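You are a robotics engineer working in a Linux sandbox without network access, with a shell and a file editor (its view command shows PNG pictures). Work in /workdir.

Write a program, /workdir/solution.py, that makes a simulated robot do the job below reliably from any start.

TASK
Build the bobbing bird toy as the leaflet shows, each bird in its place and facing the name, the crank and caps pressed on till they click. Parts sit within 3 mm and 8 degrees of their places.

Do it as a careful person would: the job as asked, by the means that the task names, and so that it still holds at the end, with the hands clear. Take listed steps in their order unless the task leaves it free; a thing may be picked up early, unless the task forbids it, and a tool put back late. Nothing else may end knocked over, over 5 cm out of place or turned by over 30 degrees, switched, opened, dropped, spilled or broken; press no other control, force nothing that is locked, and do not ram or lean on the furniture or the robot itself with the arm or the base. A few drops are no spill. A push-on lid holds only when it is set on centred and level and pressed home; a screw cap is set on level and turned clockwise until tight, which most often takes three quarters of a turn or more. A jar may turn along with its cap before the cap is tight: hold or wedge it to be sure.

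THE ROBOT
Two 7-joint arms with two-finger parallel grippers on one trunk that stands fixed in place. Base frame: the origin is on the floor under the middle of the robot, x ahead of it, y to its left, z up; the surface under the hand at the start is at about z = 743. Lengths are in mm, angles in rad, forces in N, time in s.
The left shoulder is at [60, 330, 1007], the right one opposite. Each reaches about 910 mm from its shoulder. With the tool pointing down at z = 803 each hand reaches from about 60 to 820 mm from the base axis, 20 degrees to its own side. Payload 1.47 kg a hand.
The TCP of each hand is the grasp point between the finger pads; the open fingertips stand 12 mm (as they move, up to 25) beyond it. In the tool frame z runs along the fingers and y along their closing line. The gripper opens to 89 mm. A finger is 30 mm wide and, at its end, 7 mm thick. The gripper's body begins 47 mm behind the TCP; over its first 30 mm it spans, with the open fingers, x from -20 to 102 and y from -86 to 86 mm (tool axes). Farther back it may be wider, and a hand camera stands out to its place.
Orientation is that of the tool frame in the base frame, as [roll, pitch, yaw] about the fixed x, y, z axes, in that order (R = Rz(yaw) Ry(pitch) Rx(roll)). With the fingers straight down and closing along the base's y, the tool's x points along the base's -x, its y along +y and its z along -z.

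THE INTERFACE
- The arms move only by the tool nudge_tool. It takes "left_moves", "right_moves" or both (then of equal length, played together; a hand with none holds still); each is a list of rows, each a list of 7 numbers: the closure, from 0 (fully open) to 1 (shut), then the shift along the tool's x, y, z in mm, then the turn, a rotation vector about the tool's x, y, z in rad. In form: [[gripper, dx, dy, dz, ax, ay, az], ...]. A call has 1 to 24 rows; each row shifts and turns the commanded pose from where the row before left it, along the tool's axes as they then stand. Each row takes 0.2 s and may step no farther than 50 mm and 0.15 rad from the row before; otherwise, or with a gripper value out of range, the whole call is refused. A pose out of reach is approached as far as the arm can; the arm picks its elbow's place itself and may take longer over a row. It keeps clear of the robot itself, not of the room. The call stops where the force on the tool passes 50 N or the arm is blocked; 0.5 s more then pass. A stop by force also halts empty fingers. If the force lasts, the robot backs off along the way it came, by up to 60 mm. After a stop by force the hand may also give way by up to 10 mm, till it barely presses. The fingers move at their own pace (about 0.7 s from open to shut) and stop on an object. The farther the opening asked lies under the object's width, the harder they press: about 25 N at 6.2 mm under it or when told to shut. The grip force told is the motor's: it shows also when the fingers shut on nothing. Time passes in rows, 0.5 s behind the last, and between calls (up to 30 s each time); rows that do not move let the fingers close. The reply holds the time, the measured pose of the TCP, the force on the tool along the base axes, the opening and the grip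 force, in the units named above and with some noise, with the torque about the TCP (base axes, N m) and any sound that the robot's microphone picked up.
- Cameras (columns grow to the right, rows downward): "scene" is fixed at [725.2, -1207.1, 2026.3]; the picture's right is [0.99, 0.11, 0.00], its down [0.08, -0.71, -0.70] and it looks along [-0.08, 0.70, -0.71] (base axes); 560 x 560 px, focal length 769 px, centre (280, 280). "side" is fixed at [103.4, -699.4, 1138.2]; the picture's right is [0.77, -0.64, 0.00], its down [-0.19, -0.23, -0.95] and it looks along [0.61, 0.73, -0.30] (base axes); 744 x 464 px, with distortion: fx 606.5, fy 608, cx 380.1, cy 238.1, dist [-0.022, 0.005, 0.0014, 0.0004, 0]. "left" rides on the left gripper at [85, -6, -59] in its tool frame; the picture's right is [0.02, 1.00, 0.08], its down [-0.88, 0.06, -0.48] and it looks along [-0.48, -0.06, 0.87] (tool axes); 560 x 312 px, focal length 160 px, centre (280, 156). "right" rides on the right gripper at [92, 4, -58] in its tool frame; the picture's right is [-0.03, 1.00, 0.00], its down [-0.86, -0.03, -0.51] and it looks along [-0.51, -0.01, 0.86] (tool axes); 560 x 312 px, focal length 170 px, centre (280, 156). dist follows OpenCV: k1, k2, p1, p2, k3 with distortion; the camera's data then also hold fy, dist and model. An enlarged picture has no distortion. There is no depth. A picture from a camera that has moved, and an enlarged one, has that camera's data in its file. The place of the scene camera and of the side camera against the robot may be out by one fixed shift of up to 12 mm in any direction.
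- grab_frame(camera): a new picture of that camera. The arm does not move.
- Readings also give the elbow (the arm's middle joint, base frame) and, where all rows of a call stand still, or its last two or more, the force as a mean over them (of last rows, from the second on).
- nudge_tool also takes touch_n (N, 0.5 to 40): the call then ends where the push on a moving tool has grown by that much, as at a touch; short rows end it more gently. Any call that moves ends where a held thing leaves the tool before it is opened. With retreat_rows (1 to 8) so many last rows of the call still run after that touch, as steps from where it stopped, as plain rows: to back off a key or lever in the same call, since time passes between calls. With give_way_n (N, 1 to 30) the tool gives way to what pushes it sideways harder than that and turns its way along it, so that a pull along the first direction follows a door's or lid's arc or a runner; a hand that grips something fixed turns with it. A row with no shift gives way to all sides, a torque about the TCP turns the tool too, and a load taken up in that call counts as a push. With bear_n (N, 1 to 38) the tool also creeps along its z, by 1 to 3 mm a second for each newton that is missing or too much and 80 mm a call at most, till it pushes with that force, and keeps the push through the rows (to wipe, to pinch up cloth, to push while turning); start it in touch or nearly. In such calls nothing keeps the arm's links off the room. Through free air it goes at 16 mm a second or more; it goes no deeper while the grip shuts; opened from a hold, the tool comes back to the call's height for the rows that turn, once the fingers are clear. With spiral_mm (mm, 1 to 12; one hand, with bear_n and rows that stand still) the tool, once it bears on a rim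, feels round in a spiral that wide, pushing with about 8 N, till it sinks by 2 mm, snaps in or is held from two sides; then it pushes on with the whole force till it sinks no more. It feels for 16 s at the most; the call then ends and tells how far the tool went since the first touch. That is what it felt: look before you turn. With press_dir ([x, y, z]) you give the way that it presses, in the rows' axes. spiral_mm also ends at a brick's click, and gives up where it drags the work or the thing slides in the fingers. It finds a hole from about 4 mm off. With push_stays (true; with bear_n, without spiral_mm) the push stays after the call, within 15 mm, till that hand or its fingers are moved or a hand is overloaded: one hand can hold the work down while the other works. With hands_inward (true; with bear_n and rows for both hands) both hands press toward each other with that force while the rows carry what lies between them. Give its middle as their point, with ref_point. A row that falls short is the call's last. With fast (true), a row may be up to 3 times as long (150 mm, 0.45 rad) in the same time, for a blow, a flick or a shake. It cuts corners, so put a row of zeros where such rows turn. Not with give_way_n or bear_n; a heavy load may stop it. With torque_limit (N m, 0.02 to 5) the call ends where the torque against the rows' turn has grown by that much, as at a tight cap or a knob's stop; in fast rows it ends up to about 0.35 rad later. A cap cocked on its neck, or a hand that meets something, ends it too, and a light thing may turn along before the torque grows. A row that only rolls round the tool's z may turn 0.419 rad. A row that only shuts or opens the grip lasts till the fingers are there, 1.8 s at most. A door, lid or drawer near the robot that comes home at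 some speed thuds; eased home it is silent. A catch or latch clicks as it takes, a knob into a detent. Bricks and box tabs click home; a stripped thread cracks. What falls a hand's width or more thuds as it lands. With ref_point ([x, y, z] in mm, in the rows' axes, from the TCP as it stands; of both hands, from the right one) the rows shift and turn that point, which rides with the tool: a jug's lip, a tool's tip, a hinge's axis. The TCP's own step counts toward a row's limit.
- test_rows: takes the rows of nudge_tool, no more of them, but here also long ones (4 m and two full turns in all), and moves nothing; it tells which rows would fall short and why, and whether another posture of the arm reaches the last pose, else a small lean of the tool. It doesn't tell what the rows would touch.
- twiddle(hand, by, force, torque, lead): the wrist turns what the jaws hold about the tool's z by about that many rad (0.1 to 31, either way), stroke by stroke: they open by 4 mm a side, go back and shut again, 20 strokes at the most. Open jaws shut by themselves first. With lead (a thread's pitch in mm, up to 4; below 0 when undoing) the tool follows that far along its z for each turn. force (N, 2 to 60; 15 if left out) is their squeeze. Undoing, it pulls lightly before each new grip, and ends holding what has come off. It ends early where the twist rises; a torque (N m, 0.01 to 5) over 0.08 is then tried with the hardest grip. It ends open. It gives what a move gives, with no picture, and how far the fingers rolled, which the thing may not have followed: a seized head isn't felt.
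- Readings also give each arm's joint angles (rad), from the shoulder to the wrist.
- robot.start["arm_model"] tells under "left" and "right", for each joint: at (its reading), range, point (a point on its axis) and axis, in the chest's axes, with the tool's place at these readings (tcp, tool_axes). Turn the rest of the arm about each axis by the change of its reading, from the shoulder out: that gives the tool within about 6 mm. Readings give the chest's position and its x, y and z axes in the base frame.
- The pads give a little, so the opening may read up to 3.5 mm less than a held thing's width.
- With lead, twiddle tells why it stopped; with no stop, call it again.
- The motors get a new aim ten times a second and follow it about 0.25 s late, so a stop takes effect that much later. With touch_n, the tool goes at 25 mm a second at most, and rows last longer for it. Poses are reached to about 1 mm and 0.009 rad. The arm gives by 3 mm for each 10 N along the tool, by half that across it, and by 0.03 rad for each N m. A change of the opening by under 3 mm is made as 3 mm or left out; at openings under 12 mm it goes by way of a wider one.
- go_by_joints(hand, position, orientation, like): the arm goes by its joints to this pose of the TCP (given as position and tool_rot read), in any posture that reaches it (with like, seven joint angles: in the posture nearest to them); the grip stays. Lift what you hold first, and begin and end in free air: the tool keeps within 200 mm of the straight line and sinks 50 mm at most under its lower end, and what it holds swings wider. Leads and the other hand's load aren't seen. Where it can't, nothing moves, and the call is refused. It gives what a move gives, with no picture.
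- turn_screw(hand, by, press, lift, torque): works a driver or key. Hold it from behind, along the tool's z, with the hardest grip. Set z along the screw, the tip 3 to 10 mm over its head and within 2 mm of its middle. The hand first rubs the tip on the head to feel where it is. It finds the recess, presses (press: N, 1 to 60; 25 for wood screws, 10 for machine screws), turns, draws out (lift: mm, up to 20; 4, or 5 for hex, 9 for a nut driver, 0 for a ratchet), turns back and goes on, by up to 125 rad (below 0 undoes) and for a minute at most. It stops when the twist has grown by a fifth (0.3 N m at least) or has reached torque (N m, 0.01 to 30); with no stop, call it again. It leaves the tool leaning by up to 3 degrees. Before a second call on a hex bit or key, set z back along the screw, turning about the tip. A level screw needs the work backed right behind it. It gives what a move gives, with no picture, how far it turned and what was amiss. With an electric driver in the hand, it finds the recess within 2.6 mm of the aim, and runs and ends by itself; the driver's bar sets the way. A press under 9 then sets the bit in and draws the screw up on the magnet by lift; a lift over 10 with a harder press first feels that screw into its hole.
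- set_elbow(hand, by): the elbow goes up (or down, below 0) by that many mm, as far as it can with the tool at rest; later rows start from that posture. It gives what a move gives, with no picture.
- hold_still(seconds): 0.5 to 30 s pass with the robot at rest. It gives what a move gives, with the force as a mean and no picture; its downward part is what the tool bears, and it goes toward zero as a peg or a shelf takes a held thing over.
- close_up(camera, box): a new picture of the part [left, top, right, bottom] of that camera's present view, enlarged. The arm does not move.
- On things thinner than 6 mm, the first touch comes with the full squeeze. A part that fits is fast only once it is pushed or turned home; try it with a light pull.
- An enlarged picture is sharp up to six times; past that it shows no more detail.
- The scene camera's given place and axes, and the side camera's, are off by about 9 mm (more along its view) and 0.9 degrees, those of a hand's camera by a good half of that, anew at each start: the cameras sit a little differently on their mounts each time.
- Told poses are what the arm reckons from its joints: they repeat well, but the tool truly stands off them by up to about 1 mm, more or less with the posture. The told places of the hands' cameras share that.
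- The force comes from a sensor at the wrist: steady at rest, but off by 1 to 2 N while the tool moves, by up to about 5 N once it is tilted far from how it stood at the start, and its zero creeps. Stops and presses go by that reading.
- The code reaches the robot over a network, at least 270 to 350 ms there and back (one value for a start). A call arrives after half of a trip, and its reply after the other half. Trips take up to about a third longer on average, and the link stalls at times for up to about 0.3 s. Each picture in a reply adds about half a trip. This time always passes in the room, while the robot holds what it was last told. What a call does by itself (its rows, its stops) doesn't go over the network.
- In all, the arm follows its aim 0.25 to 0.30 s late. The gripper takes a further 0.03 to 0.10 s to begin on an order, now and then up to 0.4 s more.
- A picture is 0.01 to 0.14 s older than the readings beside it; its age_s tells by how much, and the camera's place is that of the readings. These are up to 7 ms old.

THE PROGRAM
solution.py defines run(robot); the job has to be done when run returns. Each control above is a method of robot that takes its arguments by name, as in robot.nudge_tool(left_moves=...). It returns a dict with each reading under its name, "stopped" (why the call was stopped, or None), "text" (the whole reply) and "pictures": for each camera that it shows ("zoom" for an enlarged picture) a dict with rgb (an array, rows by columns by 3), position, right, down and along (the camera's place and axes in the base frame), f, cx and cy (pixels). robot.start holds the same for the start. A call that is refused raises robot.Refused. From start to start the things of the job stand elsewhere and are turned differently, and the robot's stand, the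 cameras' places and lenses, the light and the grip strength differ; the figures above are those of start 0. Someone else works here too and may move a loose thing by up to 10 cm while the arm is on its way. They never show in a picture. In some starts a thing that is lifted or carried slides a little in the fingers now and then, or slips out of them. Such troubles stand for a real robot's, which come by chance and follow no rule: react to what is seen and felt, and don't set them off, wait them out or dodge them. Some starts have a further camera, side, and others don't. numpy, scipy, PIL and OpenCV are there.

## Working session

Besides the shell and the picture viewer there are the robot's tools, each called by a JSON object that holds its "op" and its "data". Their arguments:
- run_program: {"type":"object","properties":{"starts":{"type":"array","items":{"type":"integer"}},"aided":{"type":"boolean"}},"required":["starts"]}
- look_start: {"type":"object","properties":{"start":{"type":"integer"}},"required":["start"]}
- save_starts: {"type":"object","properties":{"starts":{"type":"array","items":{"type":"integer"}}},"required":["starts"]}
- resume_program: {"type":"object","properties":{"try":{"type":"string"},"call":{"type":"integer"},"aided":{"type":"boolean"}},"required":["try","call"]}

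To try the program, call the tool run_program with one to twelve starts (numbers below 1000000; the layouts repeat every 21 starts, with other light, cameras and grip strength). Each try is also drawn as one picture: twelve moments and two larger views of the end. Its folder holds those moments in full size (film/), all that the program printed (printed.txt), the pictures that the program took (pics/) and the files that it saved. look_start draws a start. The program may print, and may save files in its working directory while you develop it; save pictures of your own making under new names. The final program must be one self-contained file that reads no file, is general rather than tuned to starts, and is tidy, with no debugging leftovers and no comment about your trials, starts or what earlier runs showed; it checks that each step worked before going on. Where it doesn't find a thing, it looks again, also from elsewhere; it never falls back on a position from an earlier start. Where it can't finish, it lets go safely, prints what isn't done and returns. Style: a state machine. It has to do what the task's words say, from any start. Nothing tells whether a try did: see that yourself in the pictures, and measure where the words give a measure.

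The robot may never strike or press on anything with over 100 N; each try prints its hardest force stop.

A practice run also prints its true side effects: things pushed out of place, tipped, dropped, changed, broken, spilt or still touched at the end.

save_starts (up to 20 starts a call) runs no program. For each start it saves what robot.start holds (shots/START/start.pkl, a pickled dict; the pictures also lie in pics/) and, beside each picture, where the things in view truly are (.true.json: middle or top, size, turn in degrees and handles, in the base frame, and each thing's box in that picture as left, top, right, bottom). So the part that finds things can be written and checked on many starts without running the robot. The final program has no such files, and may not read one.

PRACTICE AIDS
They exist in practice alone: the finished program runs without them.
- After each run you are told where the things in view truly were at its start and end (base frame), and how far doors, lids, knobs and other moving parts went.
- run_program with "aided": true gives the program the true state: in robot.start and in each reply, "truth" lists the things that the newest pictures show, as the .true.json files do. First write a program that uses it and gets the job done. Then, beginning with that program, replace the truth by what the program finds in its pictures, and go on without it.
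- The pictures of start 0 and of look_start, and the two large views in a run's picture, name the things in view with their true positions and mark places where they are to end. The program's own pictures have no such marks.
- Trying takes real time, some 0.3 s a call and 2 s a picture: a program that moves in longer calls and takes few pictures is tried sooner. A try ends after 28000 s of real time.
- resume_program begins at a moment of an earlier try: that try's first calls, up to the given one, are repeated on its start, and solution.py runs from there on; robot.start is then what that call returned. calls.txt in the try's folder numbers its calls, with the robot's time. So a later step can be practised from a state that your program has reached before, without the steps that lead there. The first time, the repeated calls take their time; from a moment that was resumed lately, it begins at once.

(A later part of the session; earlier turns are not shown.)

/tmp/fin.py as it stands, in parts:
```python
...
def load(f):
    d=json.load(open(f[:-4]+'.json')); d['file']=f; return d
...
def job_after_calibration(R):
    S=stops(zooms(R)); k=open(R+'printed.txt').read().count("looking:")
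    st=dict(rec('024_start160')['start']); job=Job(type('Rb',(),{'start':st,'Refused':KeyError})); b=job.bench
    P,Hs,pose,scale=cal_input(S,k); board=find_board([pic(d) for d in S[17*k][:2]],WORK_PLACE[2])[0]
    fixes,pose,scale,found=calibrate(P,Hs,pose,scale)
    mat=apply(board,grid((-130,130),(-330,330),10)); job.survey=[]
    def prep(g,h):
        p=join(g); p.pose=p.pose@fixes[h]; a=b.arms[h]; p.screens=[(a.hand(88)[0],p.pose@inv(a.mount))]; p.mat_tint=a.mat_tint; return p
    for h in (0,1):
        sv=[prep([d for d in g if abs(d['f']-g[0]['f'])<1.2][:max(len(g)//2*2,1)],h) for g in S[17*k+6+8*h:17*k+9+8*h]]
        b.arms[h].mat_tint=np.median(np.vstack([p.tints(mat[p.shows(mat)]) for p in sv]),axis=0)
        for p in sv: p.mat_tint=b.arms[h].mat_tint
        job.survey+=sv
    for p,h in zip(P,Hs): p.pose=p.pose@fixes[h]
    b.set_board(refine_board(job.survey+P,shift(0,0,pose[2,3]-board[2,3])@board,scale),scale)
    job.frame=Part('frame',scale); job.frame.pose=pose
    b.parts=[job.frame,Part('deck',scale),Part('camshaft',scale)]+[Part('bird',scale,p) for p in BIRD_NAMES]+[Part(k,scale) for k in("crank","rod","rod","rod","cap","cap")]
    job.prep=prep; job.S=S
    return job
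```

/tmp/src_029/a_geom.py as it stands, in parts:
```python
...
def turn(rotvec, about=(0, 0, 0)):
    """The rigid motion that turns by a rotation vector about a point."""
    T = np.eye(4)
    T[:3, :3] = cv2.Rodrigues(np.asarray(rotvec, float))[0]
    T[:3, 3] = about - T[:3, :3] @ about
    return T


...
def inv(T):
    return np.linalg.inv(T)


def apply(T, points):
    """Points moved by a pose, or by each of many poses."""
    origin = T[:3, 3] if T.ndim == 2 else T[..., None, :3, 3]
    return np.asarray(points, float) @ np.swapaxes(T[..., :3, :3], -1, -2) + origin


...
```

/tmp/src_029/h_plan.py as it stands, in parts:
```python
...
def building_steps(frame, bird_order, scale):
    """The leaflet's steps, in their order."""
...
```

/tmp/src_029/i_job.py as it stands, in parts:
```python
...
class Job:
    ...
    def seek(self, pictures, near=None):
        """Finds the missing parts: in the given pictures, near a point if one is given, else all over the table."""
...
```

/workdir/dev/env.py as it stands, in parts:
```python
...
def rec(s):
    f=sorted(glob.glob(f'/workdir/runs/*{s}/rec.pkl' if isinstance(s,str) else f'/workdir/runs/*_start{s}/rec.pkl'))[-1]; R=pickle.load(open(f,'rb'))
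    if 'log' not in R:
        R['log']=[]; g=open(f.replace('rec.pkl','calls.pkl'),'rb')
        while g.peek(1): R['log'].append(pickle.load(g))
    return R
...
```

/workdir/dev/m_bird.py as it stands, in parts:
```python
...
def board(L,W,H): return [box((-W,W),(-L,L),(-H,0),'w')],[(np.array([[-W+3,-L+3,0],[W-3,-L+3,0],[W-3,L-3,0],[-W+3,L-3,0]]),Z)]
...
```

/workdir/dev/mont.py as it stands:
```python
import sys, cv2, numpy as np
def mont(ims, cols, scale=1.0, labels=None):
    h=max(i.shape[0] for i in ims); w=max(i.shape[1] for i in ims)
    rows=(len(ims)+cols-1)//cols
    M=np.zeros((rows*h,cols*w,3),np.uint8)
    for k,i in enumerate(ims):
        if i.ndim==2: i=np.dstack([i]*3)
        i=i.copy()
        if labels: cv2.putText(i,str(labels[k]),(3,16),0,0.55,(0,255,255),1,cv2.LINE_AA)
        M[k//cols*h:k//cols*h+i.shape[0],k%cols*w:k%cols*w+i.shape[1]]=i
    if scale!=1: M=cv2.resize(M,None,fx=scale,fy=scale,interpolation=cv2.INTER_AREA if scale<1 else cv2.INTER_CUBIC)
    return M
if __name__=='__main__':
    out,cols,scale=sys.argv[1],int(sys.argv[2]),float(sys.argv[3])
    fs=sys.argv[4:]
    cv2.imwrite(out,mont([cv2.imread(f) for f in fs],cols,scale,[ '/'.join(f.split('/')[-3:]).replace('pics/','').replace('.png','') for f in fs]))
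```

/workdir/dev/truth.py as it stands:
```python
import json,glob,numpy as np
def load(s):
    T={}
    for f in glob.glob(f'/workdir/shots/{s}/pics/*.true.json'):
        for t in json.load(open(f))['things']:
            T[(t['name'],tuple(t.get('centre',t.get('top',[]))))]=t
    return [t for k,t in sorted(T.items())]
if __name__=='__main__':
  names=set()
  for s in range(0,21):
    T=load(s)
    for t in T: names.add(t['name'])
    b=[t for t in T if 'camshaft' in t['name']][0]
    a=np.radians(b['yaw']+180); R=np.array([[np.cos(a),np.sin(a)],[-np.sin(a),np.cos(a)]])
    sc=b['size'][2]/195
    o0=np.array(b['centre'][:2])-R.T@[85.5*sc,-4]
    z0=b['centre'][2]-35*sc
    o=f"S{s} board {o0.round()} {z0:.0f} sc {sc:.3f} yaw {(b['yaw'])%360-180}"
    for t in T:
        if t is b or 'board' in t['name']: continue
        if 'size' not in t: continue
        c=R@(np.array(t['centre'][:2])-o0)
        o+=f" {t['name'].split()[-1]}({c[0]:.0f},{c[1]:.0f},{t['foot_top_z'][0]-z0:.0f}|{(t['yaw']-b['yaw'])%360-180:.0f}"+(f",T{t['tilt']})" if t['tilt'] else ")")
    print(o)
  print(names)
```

```bash
cd /workdir && cat src/c_parts.py src/f_bench.py && tail -60 runs/029_start202/calls.txt | cut -c1-150
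```

```text
# --------------------------------------------------------------------------- the kit
# Sizes in mm; the whole kit may be some percent larger or smaller, which is measured.
# Toy axes: x along the frame toward the crank, y from the name toward the pins, z up.

BOARD_HALF, BOARD_THICKNESS, SHAFT_REST = np.array([156.1, 351.4]), 11.5, 17.5
POST_INNER, POST_OUTER, POST_HALF, POST_TOP = 76.14, 89.88, 29.28, 69.8
PIN_X, PIN_Y, PIN_TOP = 82.95, 19.5, 98.3
SHAFT_RADIUS, SHAFT_Z, SHOULDER, STUB_END = 5.75, 44.05, 94.64, 103.44
CAM_PITCH, CAM_RADIUS, CAM_THROW = 48.82, 15.31, 2.92
CAM_PHASES = np.radians([90, 210, 330])
DECK_HALF, DECK_HEIGHT = np.array([92.5, 27.1]), 17.2
CRANK_RADIUS, CRANK_THICKNESS = 19.44, 12.68
CAP_RADIUS, CAP_HEIGHT = 8.74, 19.3
ROD_HALF, ROD_LENGTH = 4.89, 58.4
BIRD_HALF, SOCKET_DEPTH = 11.35, 11.0
DECK_Z, CAP_Z, ROD_Z = 70.3, 88.3, 60.4  # their undersides in the toy; a rod's at half stroke


def frame_shape(scale):
    plate = [(1.4, 1.4, 1.45), (0, 1.4, 2.85), (1.4, 0, 2.85), (0, 1.4, 14.2), (1.4, 0, 14.2), (1.4, 1.4, 15.6)]
    solids = [Solid([(a * (97.36 - dx), b * (41.26 - dy), z)
                     for a in (-1, 1) for b in (-1, 1) for dx, dy, z in plate], "wood")]
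    prong = [(POST_HALF, 15.6), (POST_HALF, POST_TOP), (8.64, POST_TOP), (6.31, 64.4), (6.31, 15.6)]
    for end in (-1, 1):
        xs = (end * POST_INNER, end * POST_OUTER)
        solids.append(box(xs, (-8, 8), (15.6, SHAFT_Z - SHAFT_RADIUS), "wood"))
        solids += [Solid([(x, side * y, z) for x in xs for y, z in prong], "wood") for side in (-1, 1)]
        solids.append(lathe([(3.9, POST_TOP), (3.9, PIN_TOP - 1.3), (2.6, PIN_TOP)], "pale", end * PIN_X, PIN_Y, 20))
    return Shape(solids, (), 3.0, scale)


def shaft_shape(scale):
    """Along z, the stub for the crank at its upper end."""
    solids = [lathe([(4.75, -95.64), (SHAFT_RADIUS, -SHOULDER), (SHAFT_RADIUS, SHOULDER)], "pale", sides=20),
              lathe([(3.68, SHOULDER), (3.68, STUB_END - 1), (2.68, STUB_END)], "pale", sides=16)]
    solids += [lathe([(9.4, end * 69.81), (9.4, end * 74.27)], "dark", sides=24) for end in (-1, 1)]
    for z, phase in zip((-CAM_PITCH, 0, CAM_PITCH), CAM_PHASES):
        solids.append(lathe([(CAM_RADIUS, z - 6.65), (CAM_RADIUS, z + 6.65)], "red",
                            CAM_THROW * np.cos(phase), CAM_THROW * np.sin(phase)))
    return Shape(solids, (), 2.5, scale)


def deck_shape(scale):
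    rims = []
    for z, normal in ((0, -Z), (DECK_HEIGHT, Z)):
        rims += [(ring(5.26 * 2 ** 0.5, z, x, 0, 4), normal) for x in (-CAM_PITCH, 0, CAM_PITCH)]
        rims += [(ring(4.22, z, x, PIN_Y, 20), normal) for x in (-PIN_X, PIN_X)]
    return Shape([box(*np.outer(DECK_HALF, (-1, 1)), (0, DECK_HEIGHT), "dark")], rims, 2.0, scale)


def crank_shape(scale):
    """The hole faces -z; the knob stands toward -y."""
    radius, thick = CRANK_RADIUS, CRANK_THICKNESS
    solids = [lathe([(radius - 1, 0), (radius, 1), (radius, thick - 1), (radius - 1, thick)], "dark", sides=48),
              lathe([(2.9, thick), (3.1, 16.5)], "red", 0, -12.6, 16),
              lathe([(3.1, 16.5), (4.77, 19.8), (4.77, 26.9), (3.6, 28.1)], "red", 0, -12.6, 20)]
    return Shape(solids, [(ring(4.3, 0, sides=16), -Z)], 1.5, scale)


def cap_shape(scale):
    profile = [(CAP_RADIUS, 0), (CAP_RADIUS, 11.65), (7.4, 15.5), (3, CAP_HEIGHT)]
    return Shape([lathe(profile, "brown")], [(ring(4.2, 0, sides=16), -Z)], 1.0, scale)


def rod_shape(scale):
    wide, narrow = ROD_HALF * 2 ** 0.5, (ROD_HALF - 1.16) * 2 ** 0.5
    profile = [(narrow, 0), (wide, 1.17), (wide, ROD_LENGTH - 1.17), (narrow, ROD_LENGTH)]
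    return Shape([lathe(profile, "pale", sides=4)], (), 1.2, scale)


def bird_shape(scale, paint):
    """The beak points along -y. Sections are given as place, height, half width and half height."""
    def loft(sections, colour):
        angles = np.arange(10) * np.pi / 5
        rings = [np.c_[a * np.sin(angles), np.full(10, y), z + b * np.cos(angles)] for y, z, a, b in sections]
        return [Solid(np.vstack(pair), colour) for pair in zip(rings, rings[1:])]

    body = [(-25.4, 38.97, 1.96, 2.0), (-23.95, 38.75, 5.6, 6.4), (-18.4, 37.87, 8.67, 10.0),
            (-11.9, 33.36, 10.7, 15.6), (-4.2, 28.4, 11.93, 17.38), (6.0, 26.36, 11.5, 12.8),
            (15.4, 26.2, 8.7, 10.06), (23.35, 30.37, 5.28, 4.34)]
    beak, tail = [(-34.16, 38.93, 0.4, 0.4), body[0]], [body[-1], (38.93, 40.05, 6.58, 1.74)]
    socket = lathe([(10.13, 0), (10.13, 14.25)], paint, sides=24)
    return Shape(loft(beak, "wood") + loft(body, paint) + loft(tail, "brown") + [socket], (), 1.5, scale)


def mat_shape(scale):
    corners = np.array([(-1, -1, 0), (1, -1, 0), (1, 1, 0), (-1, 1, 0)]) * [*(BOARD_HALF - 2.5), 0]
    return Shape([Solid(np.vstack([corners, (0, 0, -1)]), "mat")], (), 8.0, scale)


def fixtures_shape(scale):
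    """What is built onto the board (x away from the robot): rod block, shaft rests, crank tray, pegs."""
    solids = [box((58.7, 87.7), (170, 312), (0, 15.6), "wood"), box((-87, -48), (-212, -190), (0, 7), "wood")]
    for y in (-84.5, 85.5):
        solids += [box(xs, (y - 4.8, y + 4.8), (0, top), "wood")
                   for xs, top in (((73.7, 102.8), SHAFT_REST), ((73.7, 81.2), 25), ((95.3, 102.8), 25))]
    solids += [box((54, 63), (y - 4.5, y + 4.5), (0, 6), "wood") for y in (-176, -239, -302.5)]
    return Shape(solids, (), 2.5, scale)



# How each paint differs from the mat in log(red / green) and log(green / blue), and how widely that varies.
TINTS = {"green": (-0.10, 0.46, 0.07, 0.17), "red": (0.78, 0.06, 0.15, 0.26), "pale": (0.20, 0.10, 0.06, 0.09),
         "brown": (0.46, 0.32, 0.11, 0.24), "dark": (0.35, 0.02, 0.09, 0.16), "wood": (0.34, 0.33, 0.10, 0.19)}
BIRD_NAMES = {"red": "red bird", "pale": "white bird", "green": "green bird"}


def spins(axis, count, about=(0, 0, 0)):
    return np.array([turn(axis * 2 * np.pi * k / count, np.asarray(about, float)) for k in range(count)])


class Part:
    """One part of the kit: its form, the ways it can lie, where it is and where it belongs."""

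    def __init__(self, kind, scale, paint=None):
        self.kind, self.name = kind, BIRD_NAMES.get(paint, kind)
        self.pose = self.in_hand = self.taken = None  # in the room; in the tool, as seen and as first gripped
        self.twins = np.eye(4)[None]
        if kind == "frame":
            self.shape, self.paint, self.undersides = frame_shape(scale), "wood", [-Z]
        elif kind == "camshaft":
            self.shape, self.paint, self.undersides = shaft_shape(scale), "red", [-Y, X, Y, -X]
        elif kind == "crank":
            self.shape, self.paint = crank_shape(scale), "dark"
            self.undersides = [-Y, -Z, X, -X, Y, unit((0, 0.5, 0.87))]
        elif kind == "deck":
            self.shape, self.paint, self.undersides = deck_shape(scale), "dark", [-Z, -Y, Y]
            self.twins = spins(Y, 2, self.shape.centre)
        elif kind == "cap":
            self.shape, self.paint, self.undersides = cap_shape(scale), "brown", [-Z, X, unit((0.65, 0, 0.76)), Z]
            self.twins = spins(Z, 24)
        elif kind == "rod":
            self.shape, self.paint, self.undersides = rod_shape(scale), "pale", [-Z, X]
            self.twins = (spins(Y, 2, self.shape.centre)[:, None] @ spins(Z, 4)).reshape(-1, 4, 4)
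        else:
            self.shape, self.paint, self.undersides = bird_shape(scale, paint), paint, [-Z, X, -X, Z]

    def lying(self, underside):
        """Its distinct poses on that side, with its middle over the origin."""
        pose = turn(swing(underside, -Z))
        middle = apply(pose, self.shape.centre)
        pose = shift(-middle[0], -middle[1], -apply(pose, self.shape.corners)[:, 2].min()) @ pose
        alike = np.sum(self.twins[:, :3, :3] @ underside @ underside > 0.999)
        return headings(pose, np.arange(0, 360 / alike, 5 if self.shape.radius > 60 else 15))


# --------------------------------------------------------------------------- the bench

WORK_PLACE = np.array([640.0, 0.0, 752.0])  # before the robot, a board's thickness above the table
HARDEST_PRESS = 41.0


class Terrain:
    """A height map, by the millimetre, of all that a hand has to stay above."""

    ORIGIN, SIZE = np.array([100, -850]), np.array([1000, 1700])

    def __init__(self, heights, bodies):
        self.heights, self.grown = np.float32(heights + np.zeros(self.SIZE, np.float32)), {}
        for bulk, pose in bodies:
            for solid in bulk.solids:
                corners, planes = apply(pose, solid.corners)[:, :2] - self.ORIGIN, solid.planes @ inv(pose)
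                low, high = np.clip([corners.min(0), corners.max(0) + 1], 0, self.SIZE).astype(int)
                x, y = np.ogrid[low[0]:high[0], low[1]:high[1]]
                top, bottom = 1e6, -1e6
                for a, b, c, d in planes:
                    level = -(a * (x + self.ORIGIN[0]) + b * (y + self.ORIGIN[1]) + d) / (c + 1e-9)
                    top, bottom = (np.minimum(top, level), bottom) if c > -1e-9 else (top, np.maximum(bottom, level))
                self.heights[x, y] = np.maximum(self.heights[x, y], np.where(top >= bottom, top, 0))

    def height(self, points, margin=0):
        """The greatest height within a margin (mm) round each point."""
        if margin not in self.grown:
            form = cv2.MORPH_ELLIPSE if margin < 20 else cv2.MORPH_RECT
            self.grown[margin] = cv2.dilate(self.heights, cv2.getStructuringElement(form, (2 * margin + 1,) * 2))
        cells = np.clip((points[..., :2] + (0.5 - self.ORIGIN)).astype(int), 0, self.SIZE - 1)
        return self.grown[margin][cells[..., 0], cells[..., 1]]

    def room(self, points, margin):
        """How far the lowest of some points stays above it."""
        return (points[..., 2] - self.height(points, margin)).min(-1)

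    def clears(self, points, radius):
        """Whether balls round all of some points stay above it."""
        return self.room(points, radius) > radius


def surroundings(scale, leeway):
    """The room that is left to the leaflet behind the board and to whatever stands beside it."""
    depth = BOARD_HALF[0] * scale + 24 - leeway
    leaflet = [(depth + x, y, z) for y in (-260, 290) for x, z in ((0, -20), (0, 0), (143, 270), (290, 270))]
    heap = [(64 + 3 * leeway, -20), (64 + 3 * leeway, 2 * leeway), (44 + 3 * leeway, 31 + 2 * leeway)]
    return Bulk([Solid(leaflet), lathe(heap, None, -76, -450, 12), box((-250, 400), (-900, -530), (-20, 300)),
                 box((-900, 400), (555, 1000), (-20, 1500)), box((depth + 158, 600), (-900, 900), (-20, 1500))])


def ball_points(centre, radius):
    return centre + radius * unit([p for p in itertools.product((-1, 0, 1), repeat=3) if any(p)])


class Bench:
    """Both arms and what is known of the things before them; moves the hands about safely."""

    def __init__(self, robot):
        self.arms = [Arm(robot, "left"), Arm(robot, "right")]
        self.chance = np.random.default_rng(0)
        self.parts = []
        self.cramped = False  # whether the hands have to make do with less leeway
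        self.set_board(shift(*WORK_PLACE), 1.0, unknown_height=115)

    def set_board(self, pose, scale, unknown_height=0.0):
        """Notes where the board lies; until the parts are found, anything up to some height may be on it."""
        self.board, self.scale, self.fixtures = pose, scale, fixtures_shape(scale)
        slab = Bulk([box(*np.outer(BOARD_HALF * scale, (-1, 1)), (-20, 0))])
        self.floor = Terrain(pose[2, 3] - BOARD_THICKNESS * scale, [(slab, pose)])
        self.grounds = [Terrain(self.floor.heights + unknown_height, [(surroundings(scale, leeway), pose)]).heights
                        for leeway in (12, 0)]

    def other(self, arm):
        return self.arms[1 - self.arms.index(arm)]

    def bodies(self, but=()):
        """The shapes and poses of the board's fixtures and of the parts whose places are known."""
        parts = [part for part in self.parts if part.pose is not None and part not in but]
        return [(self.fixtures, self.board)] + [(part.shape, part.pose) for part in parts]

    def terrain(self, but=()):
        return Terrain(self.grounds[self.cramped], self.bodies([*but, *(arm.load for arm in self.arms)]))

    def grounded(self, part):
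        """A part's pose, lifted by as much as it seems to be sunk into the board or the table."""
        corners = apply(part.pose, part.shape.corners)
        return shift(0, 0, max(self.floor.height(corners).min() - corners[:, 2].min(), 0)) @ part.pose

    def elbow_room(self, arm, joints, other_joints):
        """The least distance between the two arms."""
        mine, theirs = arm_places(arm.shoulder, joints)[1], arm_places(self.other(arm).shoulder, other_joints)[1]
        return np.min(norm(mine[:, None, :3] - theirs[:, :3]) - mine[:, 3:] - theirs[:, 3])

    def travel(self, arm, goal, make_room=True):
        """Takes a hand to a pose: up as far as needed, across by the joints, and down."""
        terrain, other, points = self.terrain(), self.other(arm), arm.outer_points()
        for level in np.arange(min(arm.pose[2, 3], goal[2, 3]), self.board[2, 3] + 480, 20):
            start, end = arm.raised(arm.pose, level), arm.raised(goal, level)
            now, first, last = solve_joints(arm.shoulder, np.array([arm.pose, start, end]))[0]
            way = np.linspace(arm.joints + wrap(first - now), last, 25)
            tools, balls = map(np.array, zip(*(arm_places(arm.shoulder, joints) for joints in way)))
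            if terrain.room(apply(tools, points), 12).min() > 12 and terrain.clears(balls[:, 1, :3], WRIST_RADIUS - 10):
                break
        else:
            raise Trouble("no free way for the %s hand" % arm.side)
        postures = [now, *way[::2], solve_joints(arm.shoulder, goal)[0]]
        if make_room and min(self.elbow_room(arm, joints, other.joints) for joints in postures) < 25:
            self.rest(other, wide=True)
        if start[2, 3] > arm.pose[2, 3] + 1:
            arm.move_to(start)
        arm.swing_to(end)
        if end[2, 3] > goal[2, 3] + 1:
            arm.move_to(goal, pace=10, touch_n=10)

    def resting_pose(self, arm):
        """Out of the other hand's way, with the camera toward the board."""
        place = (430, self.board[1, 3] / 2 + 320 * arm.sign, self.board[2, 3] + 300)
        return frames(place, unit((-0.7, 0.7 * arm.sign, 0)), -Z) @ turn(-0.3 * Y)

    def rest(self, arm, wide=False):
        """Takes a hand out of the other's way; wide, it goes as far to its side as the room allows."""
        poses = np.array([shift(0, out * arm.sign, out / 2) @ self.resting_pose(arm) for out in range(0, 121, 10)])
        if wide:
            terrain = self.terrain()
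            free = (arm.strain(poses, terrain) < 1) & (terrain.room(apply(poses, arm.outer_points()), 25) > 0)
            poses = poses[max(free.sum() - 1, 0):]
            LOG("wide", arm.side, poses[0][:3, 3])
        if norm(poses[:, :3, 3] - arm.pose[:3, 3]).min() > 20:
            self.travel(arm, poses[0], make_room=False)

    def viewpoints(self, arm, points, distance, count, side=Z, tries=2500):
        """Some tool poses, well apart, from which the camera sees one side of the points past the fingers."""
        axis = unit(np.c_[self.chance.uniform(-0.5, 0.5, (tries, 2)), -np.ones(tries)])
        tools = frames(0.0, unit(np.cross(axis, self.chance.normal(size=(tries, 3)))), axis)
        top, bottom = -np.arctan(arm.lens.centre[1] / arm.lens.f), 0.2
        aims = self.chance.normal((0, (top + bottom) / 2), (0.2, 0.08), (tries, 2))
        aims = apply(arm.mount, distance * unit(np.c_[np.tan(aims), np.ones(tries)]))
        tools[:, :3, 3] = points.mean(0) - np.einsum("nij,nj->ni", tools[:, :3, :3], aims)
        terrain = self.terrain()
        tools = tools[arm.strain(tools, terrain) < 0.8]
        tools = tools[terrain.room(apply(tools, arm.hand(arm.gap)[1][::4]), 12) > 30]
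        if not len(tools):
            raise Trouble("the %s hand finds no place to look from" % arm.side)
        cameras = tools @ arm.mount
        local, rays = apply(inv(cameras), points), unit(points - cameras[:, None, :3, 3])
        rise = np.arctan2(local[..., 1], local[..., 2])
        worth = (rise > top) * (rise < bottom) * (rays @ side < 0) * np.clip(-3 * rays[..., 2] - 1.3, 0.01, 1)
        novelty, chosen = np.full(worth.shape, 2.0), []
        for _ in range(count):
            k = np.argmax(np.sum(worth * novelty, axis=1) * (1 + 0.1 * rays[..., 2].mean(1)))
            apart = norm(rays - rays[k]) + norm(tools[:, None, :3, 2] - tools[k, :3, 2])
            novelty = np.minimum(novelty, apart + 2 * (1 - worth[k]))
            chosen.append(k)
        rolls = solve_joints(arm.shoulder, tools[chosen])[0][:, 6]
        return tools[chosen][np.argsort(rolls * np.sign(rolls.mean() - arm.joints[6]))]

    def vantage(self, arm, tool, parts, points):
        """A tool pose with a free way to a given one, from which neither hand nor load hides some parts and points."""
        terrain, bulk, tools = self.terrain(), apply(tool, arm.outer_points()), [tool]
        for rise, aside in itertools.product((0, 30), grid((-90, 90), (-90, 90), 30)):
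            pose, way = shift(*aside + rise * Z) @ tool, np.linspace(0 * aside, aside, 9)[:, None] + rise * Z
            if terrain.room(bulk + way, 10).min() > 10 and arm.strain(pose, terrain) <= max(arm.strain(tool), 1):
                tools.append(pose)

        def worth(pose):
            view = arm.view_from(pose)
            shares = [exposure(view, part.shape, part.pose, self.bodies([part, arm.load])) for part in parts]
            shares.append(view.shows(points, self.bodies([*parts, arm.load])).mean() ** 2)
            return np.sum(np.sqrt(shares)) - norm((pose - tool)[:3, 3]) / 200

        return max(tools, key=worth)

    def look(self, arm, points, detail=0.0):
        picture, other = arm.look(points, detail), self.other(arm)
        picture.screens.append((other.hand(other.gap)[0], other.pose))
        return picture

    def look_at(self, arm, shape, pose, margin=12):
        return self.look(arm, np.vstack([apply(pose, shape.corners) + step for step in ball_points(0, margin)]))

    def look_round(self, centre, radius, count, detail=1.6, side=Z):
        """Pictures of one side of a place from several directions, by the nearer of the empty hands."""
        arm = min(self.arms, key=lambda arm: (bool(arm.load), norm(centre - arm.shoulder)))
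        points, pictures = ball_points(centre, radius), []
        self.rest(self.other(arm))
        arm.set_gap(WIDEST_GAP)
        for pose in self.viewpoints(arm, points, 110 + 1.4 * radius, count, side):
            self.travel(arm, pose)
            pictures.append(self.look(arm, points, detail))
        return pictures


def press_home(pushes, travel):
    """Pushes harder step by step till something clicks, and eases off again.

    Each push is an arm, a point and a way. The first one presses, and may go so many mm; a second holds against it.
    """
    anchors, (presser, _, inward) = {arm: arm.pose for arm, _, _ in pushes}, pushes[0]
    clicks, sideways = presser.clicks, np.zeros(3)
    for force in range(8, 70, 5):
        play({arm: straight_way(arm.aim, arm.pushing(anchors[arm], point, force * way + sideways), 3)
              for arm, point, way in pushes})
        gone = sum((arm.pose - anchors[arm])[:3, 3] @ way for arm, _, way in pushes)
        felt = -presser.force @ inward
        LOG("press", force, felt, gone, *[(arm.pose - anchors[arm])[:3, 3] for arm in anchors])
        if presser.clicks > clicks or presser.stopped or felt > HARDEST_PRESS or gone > travel:
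            break
        if len(pushes) == 1:
            sideways += 0.6 * (presser.force + felt * inward)
    play({arm: straight_way(arm.aim, arm.pose, 5) for arm in anchors})
317 561.0 s go_by_joints
318 561.3 s close_up
319 561.9 s close_up
320 565.0 s go_by_joints
321 565.3 s close_up
322 565.8 s close_up
323 568.3 s go_by_joints
324 568.6 s close_up
325 569.0 s close_up
326 575.2 s nudge_tool
327 576.3 s nudge_tool
328 577.5 s nudge_tool
329 580.7 s go_by_joints
330 581.0 s close_up
331 581.5 s close_up
332 585.9 s go_by_joints
333 586.2 s close_up
334 586.7 s close_up
335 589.2 s go_by_joints
336 589.5 s close_up
337 589.9 s close_up
338 596.3 s nudge_tool
339 598.8 s nudge_tool
340 600.0 s nudge_tool
341 601.8 s go_by_joints
342 602.1 s close_up
343 602.6 s close_up
344 604.8 s go_by_joints
345 605.1 s close_up
346 605.5 s close_up
347 609.7 s go_by_joints
348 610.0 s close_up
349 610.4 s close_up
350 616.6 s nudge_tool
351 619.0 s nudge_tool
352 620.3 s nudge_tool
353 622.9 s go_by_joints
354 623.2 s close_up
355 623.6 s close_up
356 625.7 s go_by_joints
357 626.0 s close_up
358 626.5 s close_up
359 629.0 s go_by_joints
360 629.3 s close_up
361 629.8 s close_up
362 636.1 s nudge_tool
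363 637.2 s nudge_tool
364 638.4 s nudge_tool
365 640.2 s go_by_joints
366 640.6 s close_up
367 641.0 s close_up
368 643.5 s go_by_joints
369 643.7 s close_up
370 644.2 s close_up
371 646.3 s go_by_joints
372 646.5 s close_up
373 647.0 s close_up
374 653.2 s nudge_tool
375 654.3 s nudge_tool
376 657.2 s go_by_joints
```

```bash
cd /workdir && sed -n 225,360p src/i_job.py; ls runs/029_start202; cat dev/mkresume.py
```

```text
        pose = self.frame.pose
        return frames([*pose[:2, 3], self.bench.board[2, 3]], unit(pose[:3, 0] * [1, 1, 0]), Z)

    def follow_frame(self, arm):
        """Measures the frame as this hand's camera sees it from where it is."""
        self.follow(arm, self.frame, FRAME_DOUBTS, self.level_frame())

    def follow_crank(self, crank):
        """Measures how the crank is turned about its axis, from the side on which its knob shows."""
        pictures = self.bench.look_round(apply(crank.pose, crank.shape.centre), 50, 2, side=crank.pose[:3, 2])
        start = right_way_round(pictures, crank, crank.pose, self.bench.bodies([crank]))
        if not self.refit(pictures, crank, level_doubts(crank.shape), start):
            raise Trouble("the crank isn't where it should be")

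    def take_stock(self, centre):
        """Looks round a place, and finds anew whatever is no longer there as it was."""
        bench, frame = self.bench, self.frame
        centre = np.r_[centre[:2], bench.board[2, 3] + 40]
        pictures = bench.look_round(centre, 135, 3)
        for part in [frame] + self.spare():
            screens = [] if part is frame else bench.bodies([part])
            views = [picture for picture in pictures if exposure(picture, part.shape, part.pose, screens) > 0.45]
            doubts = (level_doubts if part is frame or len(views) < 2 else free_doubts)(part.shape)
            if not views and part is not (self.hold and self.hold.part) or self.refit(views, part, doubts):
                continue
            if part is frame:
                self.shift_part(frame, find_toy(pictures, frame, self.built(), bench.board[2, 3]))
            else:
                part.pose = None
        self.seek(pictures, centre)

    def feel_in_hand(self):
        """Checks that the part is still held, and measures how it sits in the fingers."""
        arm, part = self.hold.arm, self.hold.part
        if arm.gap < 4:
            raise Trouble("the fingers are empty")
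        picture, screens = self.bench.look_at(arm, part.shape, part.pose), self.bench.bodies([part])
        tool = picture.pose @ inv(arm.mount)
        in_hand, found, slid = fit_in_fingers(picture, tool, part.shape, part.taken, screens)
        LOG("in hand", part.name, found, arm.gap - self.hold.width, apply(in_hand @ inv(part.taken), (0, 0, 15)) - (0, 0, 15), 57.3 * rotvec(in_hand @ inv(part.taken)), "SLID" * int(slid))
        SHOW([picture], part.shape, tool @ in_hand, screens)
        if found < 0.45:
            raise Trouble("it isn't seen in the fingers")
        part.in_hand, part.pose = in_hand, arm.pose @ in_hand
        if slid:
            part.taken = in_hand

    # ---- one part

    def plan(self):
        """Ticks off the next step if its part sits in place, else chooses a part and a hold for it."""
        step = self.step = next((step for step in self.steps if not step.part), None)
        self.hold = None
        if not step:
            return State.INSPECT
        parts = [part for part in self.spare() if part.name == step.name]
        seated = next(filter(step.holds, parts), None)
        if seated and (self.counts[step, "insertions"] or self.counts[step, "holds"] > 10):
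            if step.loose and self.count("presses") <= 3:
                return State.PRESS
            step.part = seated
            return State.PLAN
        if self.count("holds") > 16:
            return State.FINISH
        if not parts:
            raise Trouble("it isn't found")
        for part in parts:
            part.pose = self.bench.grounded(part)
        for cramped in (False, True):
            self.bench.cramped = cramped
            hold = min((Holds(self.bench, part, step).best() for part in parts), key=lambda hold: hold.cost)
            self.hold = hold if np.isfinite(hold.cost) else self.clearing_hold(parts[0])
            if self.hold:
                LOG("hold", self.hold.part.name, self.hold.cost, cramped, self.hold.arm.side, self.hold.tool[:3, 1:].T.ravel(), self.hold.set_down is not None and self.hold.set_down[:3, 2:].T.ravel())
                return State.APPROACH
        raise Trouble("no hand can take it from where it lies to its place")

    def clearing_hold(self, part):
        """A hold that moves what leaves the hands no room for a part: another part, or the toy itself."""
        bench, frame, start = self.bench, self.frame, self.frame.pose

        def possible_without(things):
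            return np.isfinite(Holds(bench, part, self.step, things).best().cost)

        places = np.vstack([apply(part.pose, part.shape.skin), apply(start, np.outer((-130, 130), X))])
        others = sorted((other for other in self.spare() if other is not part),
                        key=lambda other: other.shape.distance(apply(inv(other.pose), places)).min())
        if others and possible_without(others):
            other = next(other for count, other in enumerate(others, 1) if possible_without(others[:count]))
            hold = Holds(bench, other, [step for step in self.steps if step.name == other.name][-1]).aside()
            if np.isfinite(hold.cost):
                return hold
            others = []
        if np.isfinite(Holds(bench, part, self.step, [frame, *self.built(), *others]).taking.min()):
            for hold in toy_slides(bench, self.built()):
                self.shift_part(frame, hold.set_down)
                helps = possible_without(others)
                self.shift_part(frame, start)
                if helps:
                    return hold
        return None

    def approach(self):
        bench, (_, part, arm, tool, width, _) = self.bench, self.hold
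        grasp, doubts = inv(part.pose) @ tool, level_doubts(part.shape)
        if part.kind == "cap" and abs(part.pose[2, 2]) > 0.9:
            doubts[5] = 1e-5
        bench.rest(bench.other(arm))
        arm.set_gap(width + PLAY)
        bench.travel(arm, hovering(tool))
        self.follow(arm, part, doubts)
        self.hold = self.hold._replace(tool=part.pose @ grasp)
        return State.GRASP

    def grasp(self):
        _, part, arm, tool, width, set_down = self.hold
        arm.glide(backed_off(tool, 25), tool, pace=5, touch_n=5)
        astray = (inv(arm.pose) @ tool)[:3, 3]
        LOG("grasp", astray)
        if norm(astray) > 2.5:
            raise Trouble("the fingers met something on their way down")
        arm.set_gap(0)
        self.counts[self.step, "insertions"] = 0
        if abs(arm.gap - width) > 6:
            arm.set_gap(width + PLAY)
            raise Trouble("the fingers didn't close on it as they should")
        if part is self.frame:
            return State.SLIDE_TOY
        if part is self.step.part:
            return State.STRAIGHTEN
        arm.load = part
        part.in_hand = part.taken = shift(astray[0], 0, astray[2]) @ inv(tool) @ part.pose
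        arm.move_to(shift(0, 0, HOVER) @ tool, pace=12)
        self.feel_in_hand()
        return State.CARRY if set_down is None else State.SET_DOWN

calls.txt
film
film.png
pics
printed.txt
solution.py
"""usage: mkresume.py RUN CALL STATE [extra.py]: builds solution.py that goes on from a dumped state."""
import sys,base64,zlib,subprocess
exec(open('/workdir/dev/env.py').read())
R=rec(sys.argv[1]); n=int(sys.argv[2]); state=sys.argv[3]
key=[k for k in R['keep'] if k[0]<=n and state==k[1]][-1]; print(key)
st=dict(R['start']); st['pictures']={k:dict(v,rgb=np.zeros_like(np.asarray(v['rgb'],np.uint8))) for k,v in st['pictures'].items() if k in('left','right')}
blob=base64.b64encode(zlib.compress(pickle.dumps((st,R['keep'][key])))).decode()
code='''
import base64 as _b64, zlib as _zl
_ST, _K = _pickle.loads(_zl.decompress(_b64.b64decode("%s")))
def _resumed(robot):
    now = robot.start; robot.start = _ST; K = _K
    job = Job(robot); b = job.bench; b.set_board(K['board'], K['scale']); b.parts = []
    for kind, paint, pose, ih in K['parts']:
        p = Part(kind, b.scale, paint); p.pose, p.in_hand, p.taken = pose, ih, ih; b.parts.append(p)
    job.frame = b.parts[0]; P = lambda i: None if i is None else b.parts[i]
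    for a, (m, tm, tint, cl, load, *_) in zip(b.arms, K['arms']):
        a.set_mount(m); a.mat_tint = tint; a.closure = cl; a.load = P(load); a.note(now); a.aim = a.pose
    names = {v: k for k, v in BIRD_NAMES.items()}
    job.steps = building_steps(job.frame, [names[s[0]] for s in K['steps'][-3:]], b.scale)
    for s, (_, i, l) in zip(job.steps, K['steps']): s.part = P(i); s.loose = l
    job.step = None if K['step'] is None else job.steps[K['step']]
    if K['hold']:
        h = K['hold']; job.hold = Hold(h[0], P(h[1]), b.arms[h[2]], *h[3:]); job.lookout = job.hold.arm.pose
    job.goal = K['goal']
    return job
def _run(robot): job = _resumed(robot); job.state = State.%s; job.run()
'''%(blob,state)
os.makedirs('/tmp/x',exist_ok=True); open('/tmp/x/resume.py','w').write(code)
subprocess.run(['sh','/workdir/dev/build.sh','/tmp/x/resume.py',*sys.argv[4:]])
```

```bash
cd /workdir && sed -n 235,318p runs/029_start202/calls.txt | tr '\n' ';'; grep -n "202" /tmp/chk029.py | cut -c1-900
```

```text
235 418.0 s close_up;236 422.0 s nudge_tool;237 424.4 s nudge_tool;238 426.4 s nudge_tool;239 426.8 s close_up;240 429.6 s go_by_joints;241 429.9 s close_up;242 430.4 s close_up;243 430.9 s close_up;244 433.4 s nudge_tool;245 434.6 s nudge_tool;246 438.3 s nudge_tool;247 439.4 s nudge_tool;248 440.8 s nudge_tool;249 443.0 s nudge_tool;250 443.3 s close_up;251 443.8 s close_up;252 447.4 s go_by_joints;253 448.9 s nudge_tool;254 452.0 s go_by_joints;255 452.3 s close_up;256 456.5 s nudge_tool;257 458.2 s nudge_tool;258 460.3 s nudge_tool;259 460.6 s close_up;260 463.1 s go_by_joints;261 463.4 s close_up;262 463.9 s close_up;263 464.5 s close_up;264 467.8 s nudge_tool;265 469.0 s nudge_tool;266 471.1 s nudge_tool;267 472.2 s nudge_tool;268 473.6 s nudge_tool;269 475.9 s nudge_tool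;270 476.2 s close_up;271 476.8 s close_up;272 479.0 s nudge_tool;273 480.8 s go_by_joints;274 481.1 s close_up;275 485.2 s nudge_tool;276 486.6 s nudge_tool;277 488.9 s nudge_tool;278 490.0 s nudge_tool;279 492.5 s nudge_tool;280 494.3 s nudge_tool;281 497.9 s go_by_joints;282 498.2 s close_up;283 498.7 s close_up;284 503.6 s go_by_joints;285 503.9 s close_up;286 504.4 s close_up;287 506.4 s go_by_joints;288 506.7 s close_up;289 507.2 s close_up;290 520.4 s nudge_tool;291 521.5 s nudge_tool;292 522.7 s nudge_tool;293 525.0 s go_by_joints;294 525.3 s close_up;295 525.7 s close_up;296 530.1 s go_by_joints;297 530.5 s close_up;298 530.9 s close_up;299 532.8 s go_by_joints;300 533.2 s close_up;301 533.6 s close_up;302 539.6 s nudge_tool;303 540.7 s nudge_tool;304 541.9 s nudge_tool;305 544.2 s go_by_joints;306 544.5 s close_up;307 545.0 s close_up;308 546.8 s go_by_joints;309 547.1 s close_up;310 547.6 s close_up;311 550.3 s go_by_joints;312 550.6 s close_up;313 551.1 s close_up;314 557.2 s nudge_tool;315 558.3 s nudge_tool;316 559.5 s nudge_tool;317 561.0 s go_by_joints;318 561.3 s close_up;
```

```bash
cd /workdir && cat > /tmp/t14.py <<'EOF'
t=open('/tmp/fin.py').read().replace("dict(rec('024_start160')['start'])","pickle.load(open('/workdir/shots/202/start.pkl','rb'))").replace("job.prep=prep;","job.prep=prep; job.fixes=fixes; job.st=st;")
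exec(t)
R='/workdir/runs/029_start202/'; job=job_after_calibration(R); b=job.bench
print('board',b.board[:3,3],np.degrees(np.arctan2(b.board[1,0],b.board[0,0])),b.scale)
F=turn(Z*np.radians(-87)); F[:3,3]=641,-3,job.frame.pose[2,3]; job.frame.pose=F
job.steps=building_steps(job.frame,['red','pale','green'],b.scale)
for st in job.steps[:-2]:
    st.part=[p for p in b.parts if p.name==st.name and p.pose is None][0]; st.part.pose=st.seat
def stop(): raise Trouble
job.look_all_over=stop
white=[p for p in b.parts if p.name=='white bird'][0]
with suppress(Trouble): job.seek(job.survey)
white.pose=None
S=[g for g in job.S if g[0]['n']>=282][:3]
P=[job.prep(g,1) for g in S]
with suppress(Trouble): job.seek(P)
for p in b.parts[3:6]: print(p.name,None if p.pose is None else (apply(p.pose,p.shape.centre).round(1),p.pose[:3,:3].round(2)))
print('in board axes',(inv(b.board)@white.pose).round(2))
pickle.dump(dict(board=b.board,scale=b.scale,poses=[p.pose for p in b.parts],mounts=[a.mount@f for a,f in zip(b.arms,job.fixes)],tints=[a.mat_tint for a in b.arms]),open('/tmp/j202.pkl','wb'))
EOF
time python /tmp/t14.py; cat dev/env.py | head -30
```

```text
board [677.29   3.35 749.57] -6.550813726992798 0.9773983012904447
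found white bird 0.91 [ 627.94 -313.9   773.5 ] [0.11 0.99 0.  ] [ 0. -0.  1.]
found green bird 0.85 [ 628.9  -148.63  773.5 ] [0.02 1.   0.  ] [-0. -0.  1.]
found white bird 0.87 [ 700.91 -367.76  749.42] [-0. -0.  1.] [ 0.78 -0.62  0.  ]
red bird (array([640.8,  44.8, 881.7]), array([[ 0.05,  1.  ,  0.  ],
       [-1.  ,  0.05,  0.  ],
       [ 0.  ,  0.  ,  1.  ]]))
white bird (array([ 700.9, -367.8,  749.4]), array([[-0.  , -0.62,  0.78],
       [-0.  , -0.78, -0.62],
       [ 1.  , -0.  ,  0.  ]]))
green bird (array([ 628.9, -148.6,  773.5]), array([[ 0.02, -1.  , -0.  ],
       [ 1.  ,  0.02, -0.  ],
       [ 0.  , -0.  ,  1.  ]]))
in board axes [[  -0.     -0.53    0.85   46.75]
 [   0.     -0.85   -0.53 -351.33]
 [   1.      0.      0.     -0.15]
 [   0.      0.      0.      1.  ]]
import sys,pickle,time,glob,json,os
sys.path.insert(0,'/workdir/dev')
from mont import mont
import truth
for f in sorted(glob.glob('/workdir/src/*.py')): exec(compile(open(f).read(),f,'exec'))
np.set_printoptions(suppress=True,precision=2,linewidth=200)
def LOG(*a): print(*[np.round(x,2) if isinstance(x,(np.ndarray,float)) else x for x in a])
KEEP={}
def dec(d): return dict(d,rgb=cv2.imdecode(d['rgb'],1))
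def rec(s):
    f=sorted(glob.glob(f'/workdir/runs/*{s}/rec.pkl' if isinstance(s,str) else f'/workdir/runs/*_start{s}/rec.pkl'))[-1]; R=pickle.load(open(f,'rb'))
    if 'log' not in R:
        R['log']=[]; g=open(f.replace('rec.pkl','calls.pkl'),'rb')
        while g.peek(1): R['log'].append(pickle.load(g))
    return R
def bgr(p): return (np.clip((p.rgb[:,:,::-1]/255)**0.8,0,1)*255).astype(np.uint8)
def draw(pic,items,k=2,crop=True,size=None):
    im=cv2.resize(bgr(pic),None,fx=k,fy=k,interpolation=cv2.INTER_CUBIC); allp=[]
    for shape,pose in items:
        o=Outline(pic,shape,pose,[i for i in items if i[1] is not pose]); P=(o.pixels+.5)*k-.5; allp.append(P)
        for p in P: cv2.circle(im,(int(p[0]*16),int(p[1]*16)),12,(255,255,0),-1,cv2.LINE_AA,4)
    P=np.vstack(allp if crop is True or not crop else allp[:crop])
    if crop and len(P):
        a=np.maximum(P.min(0)-25*k,0).astype(int); b=(P.max(0)+25*k).astype(int); im=im[a[1]:b[1],a[0]:b[0]]
    if size:
        f=min(size[0]/im.shape[1],size[1]/im.shape[0]); im=cv2.resize(im,None,fx=f,fy=f,interpolation=cv2.INTER_AREA)
    return im
def euler(T): return np.degrees(Rotation.from_matrix(T[:3,:3]).as_euler('xyz'))
def true_board(s):
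    T=truth.load(s%21 if s>39 else s); sh=[t for t in T if 'camshaft' in t['name']][0]; cr=[t for t in T if 'crank' in t['name']][0]; f=[t for t in T if 'frame' in t['name']][0]
real	0m25.751s
user	0m31.638s
sys	0m0.152s
```

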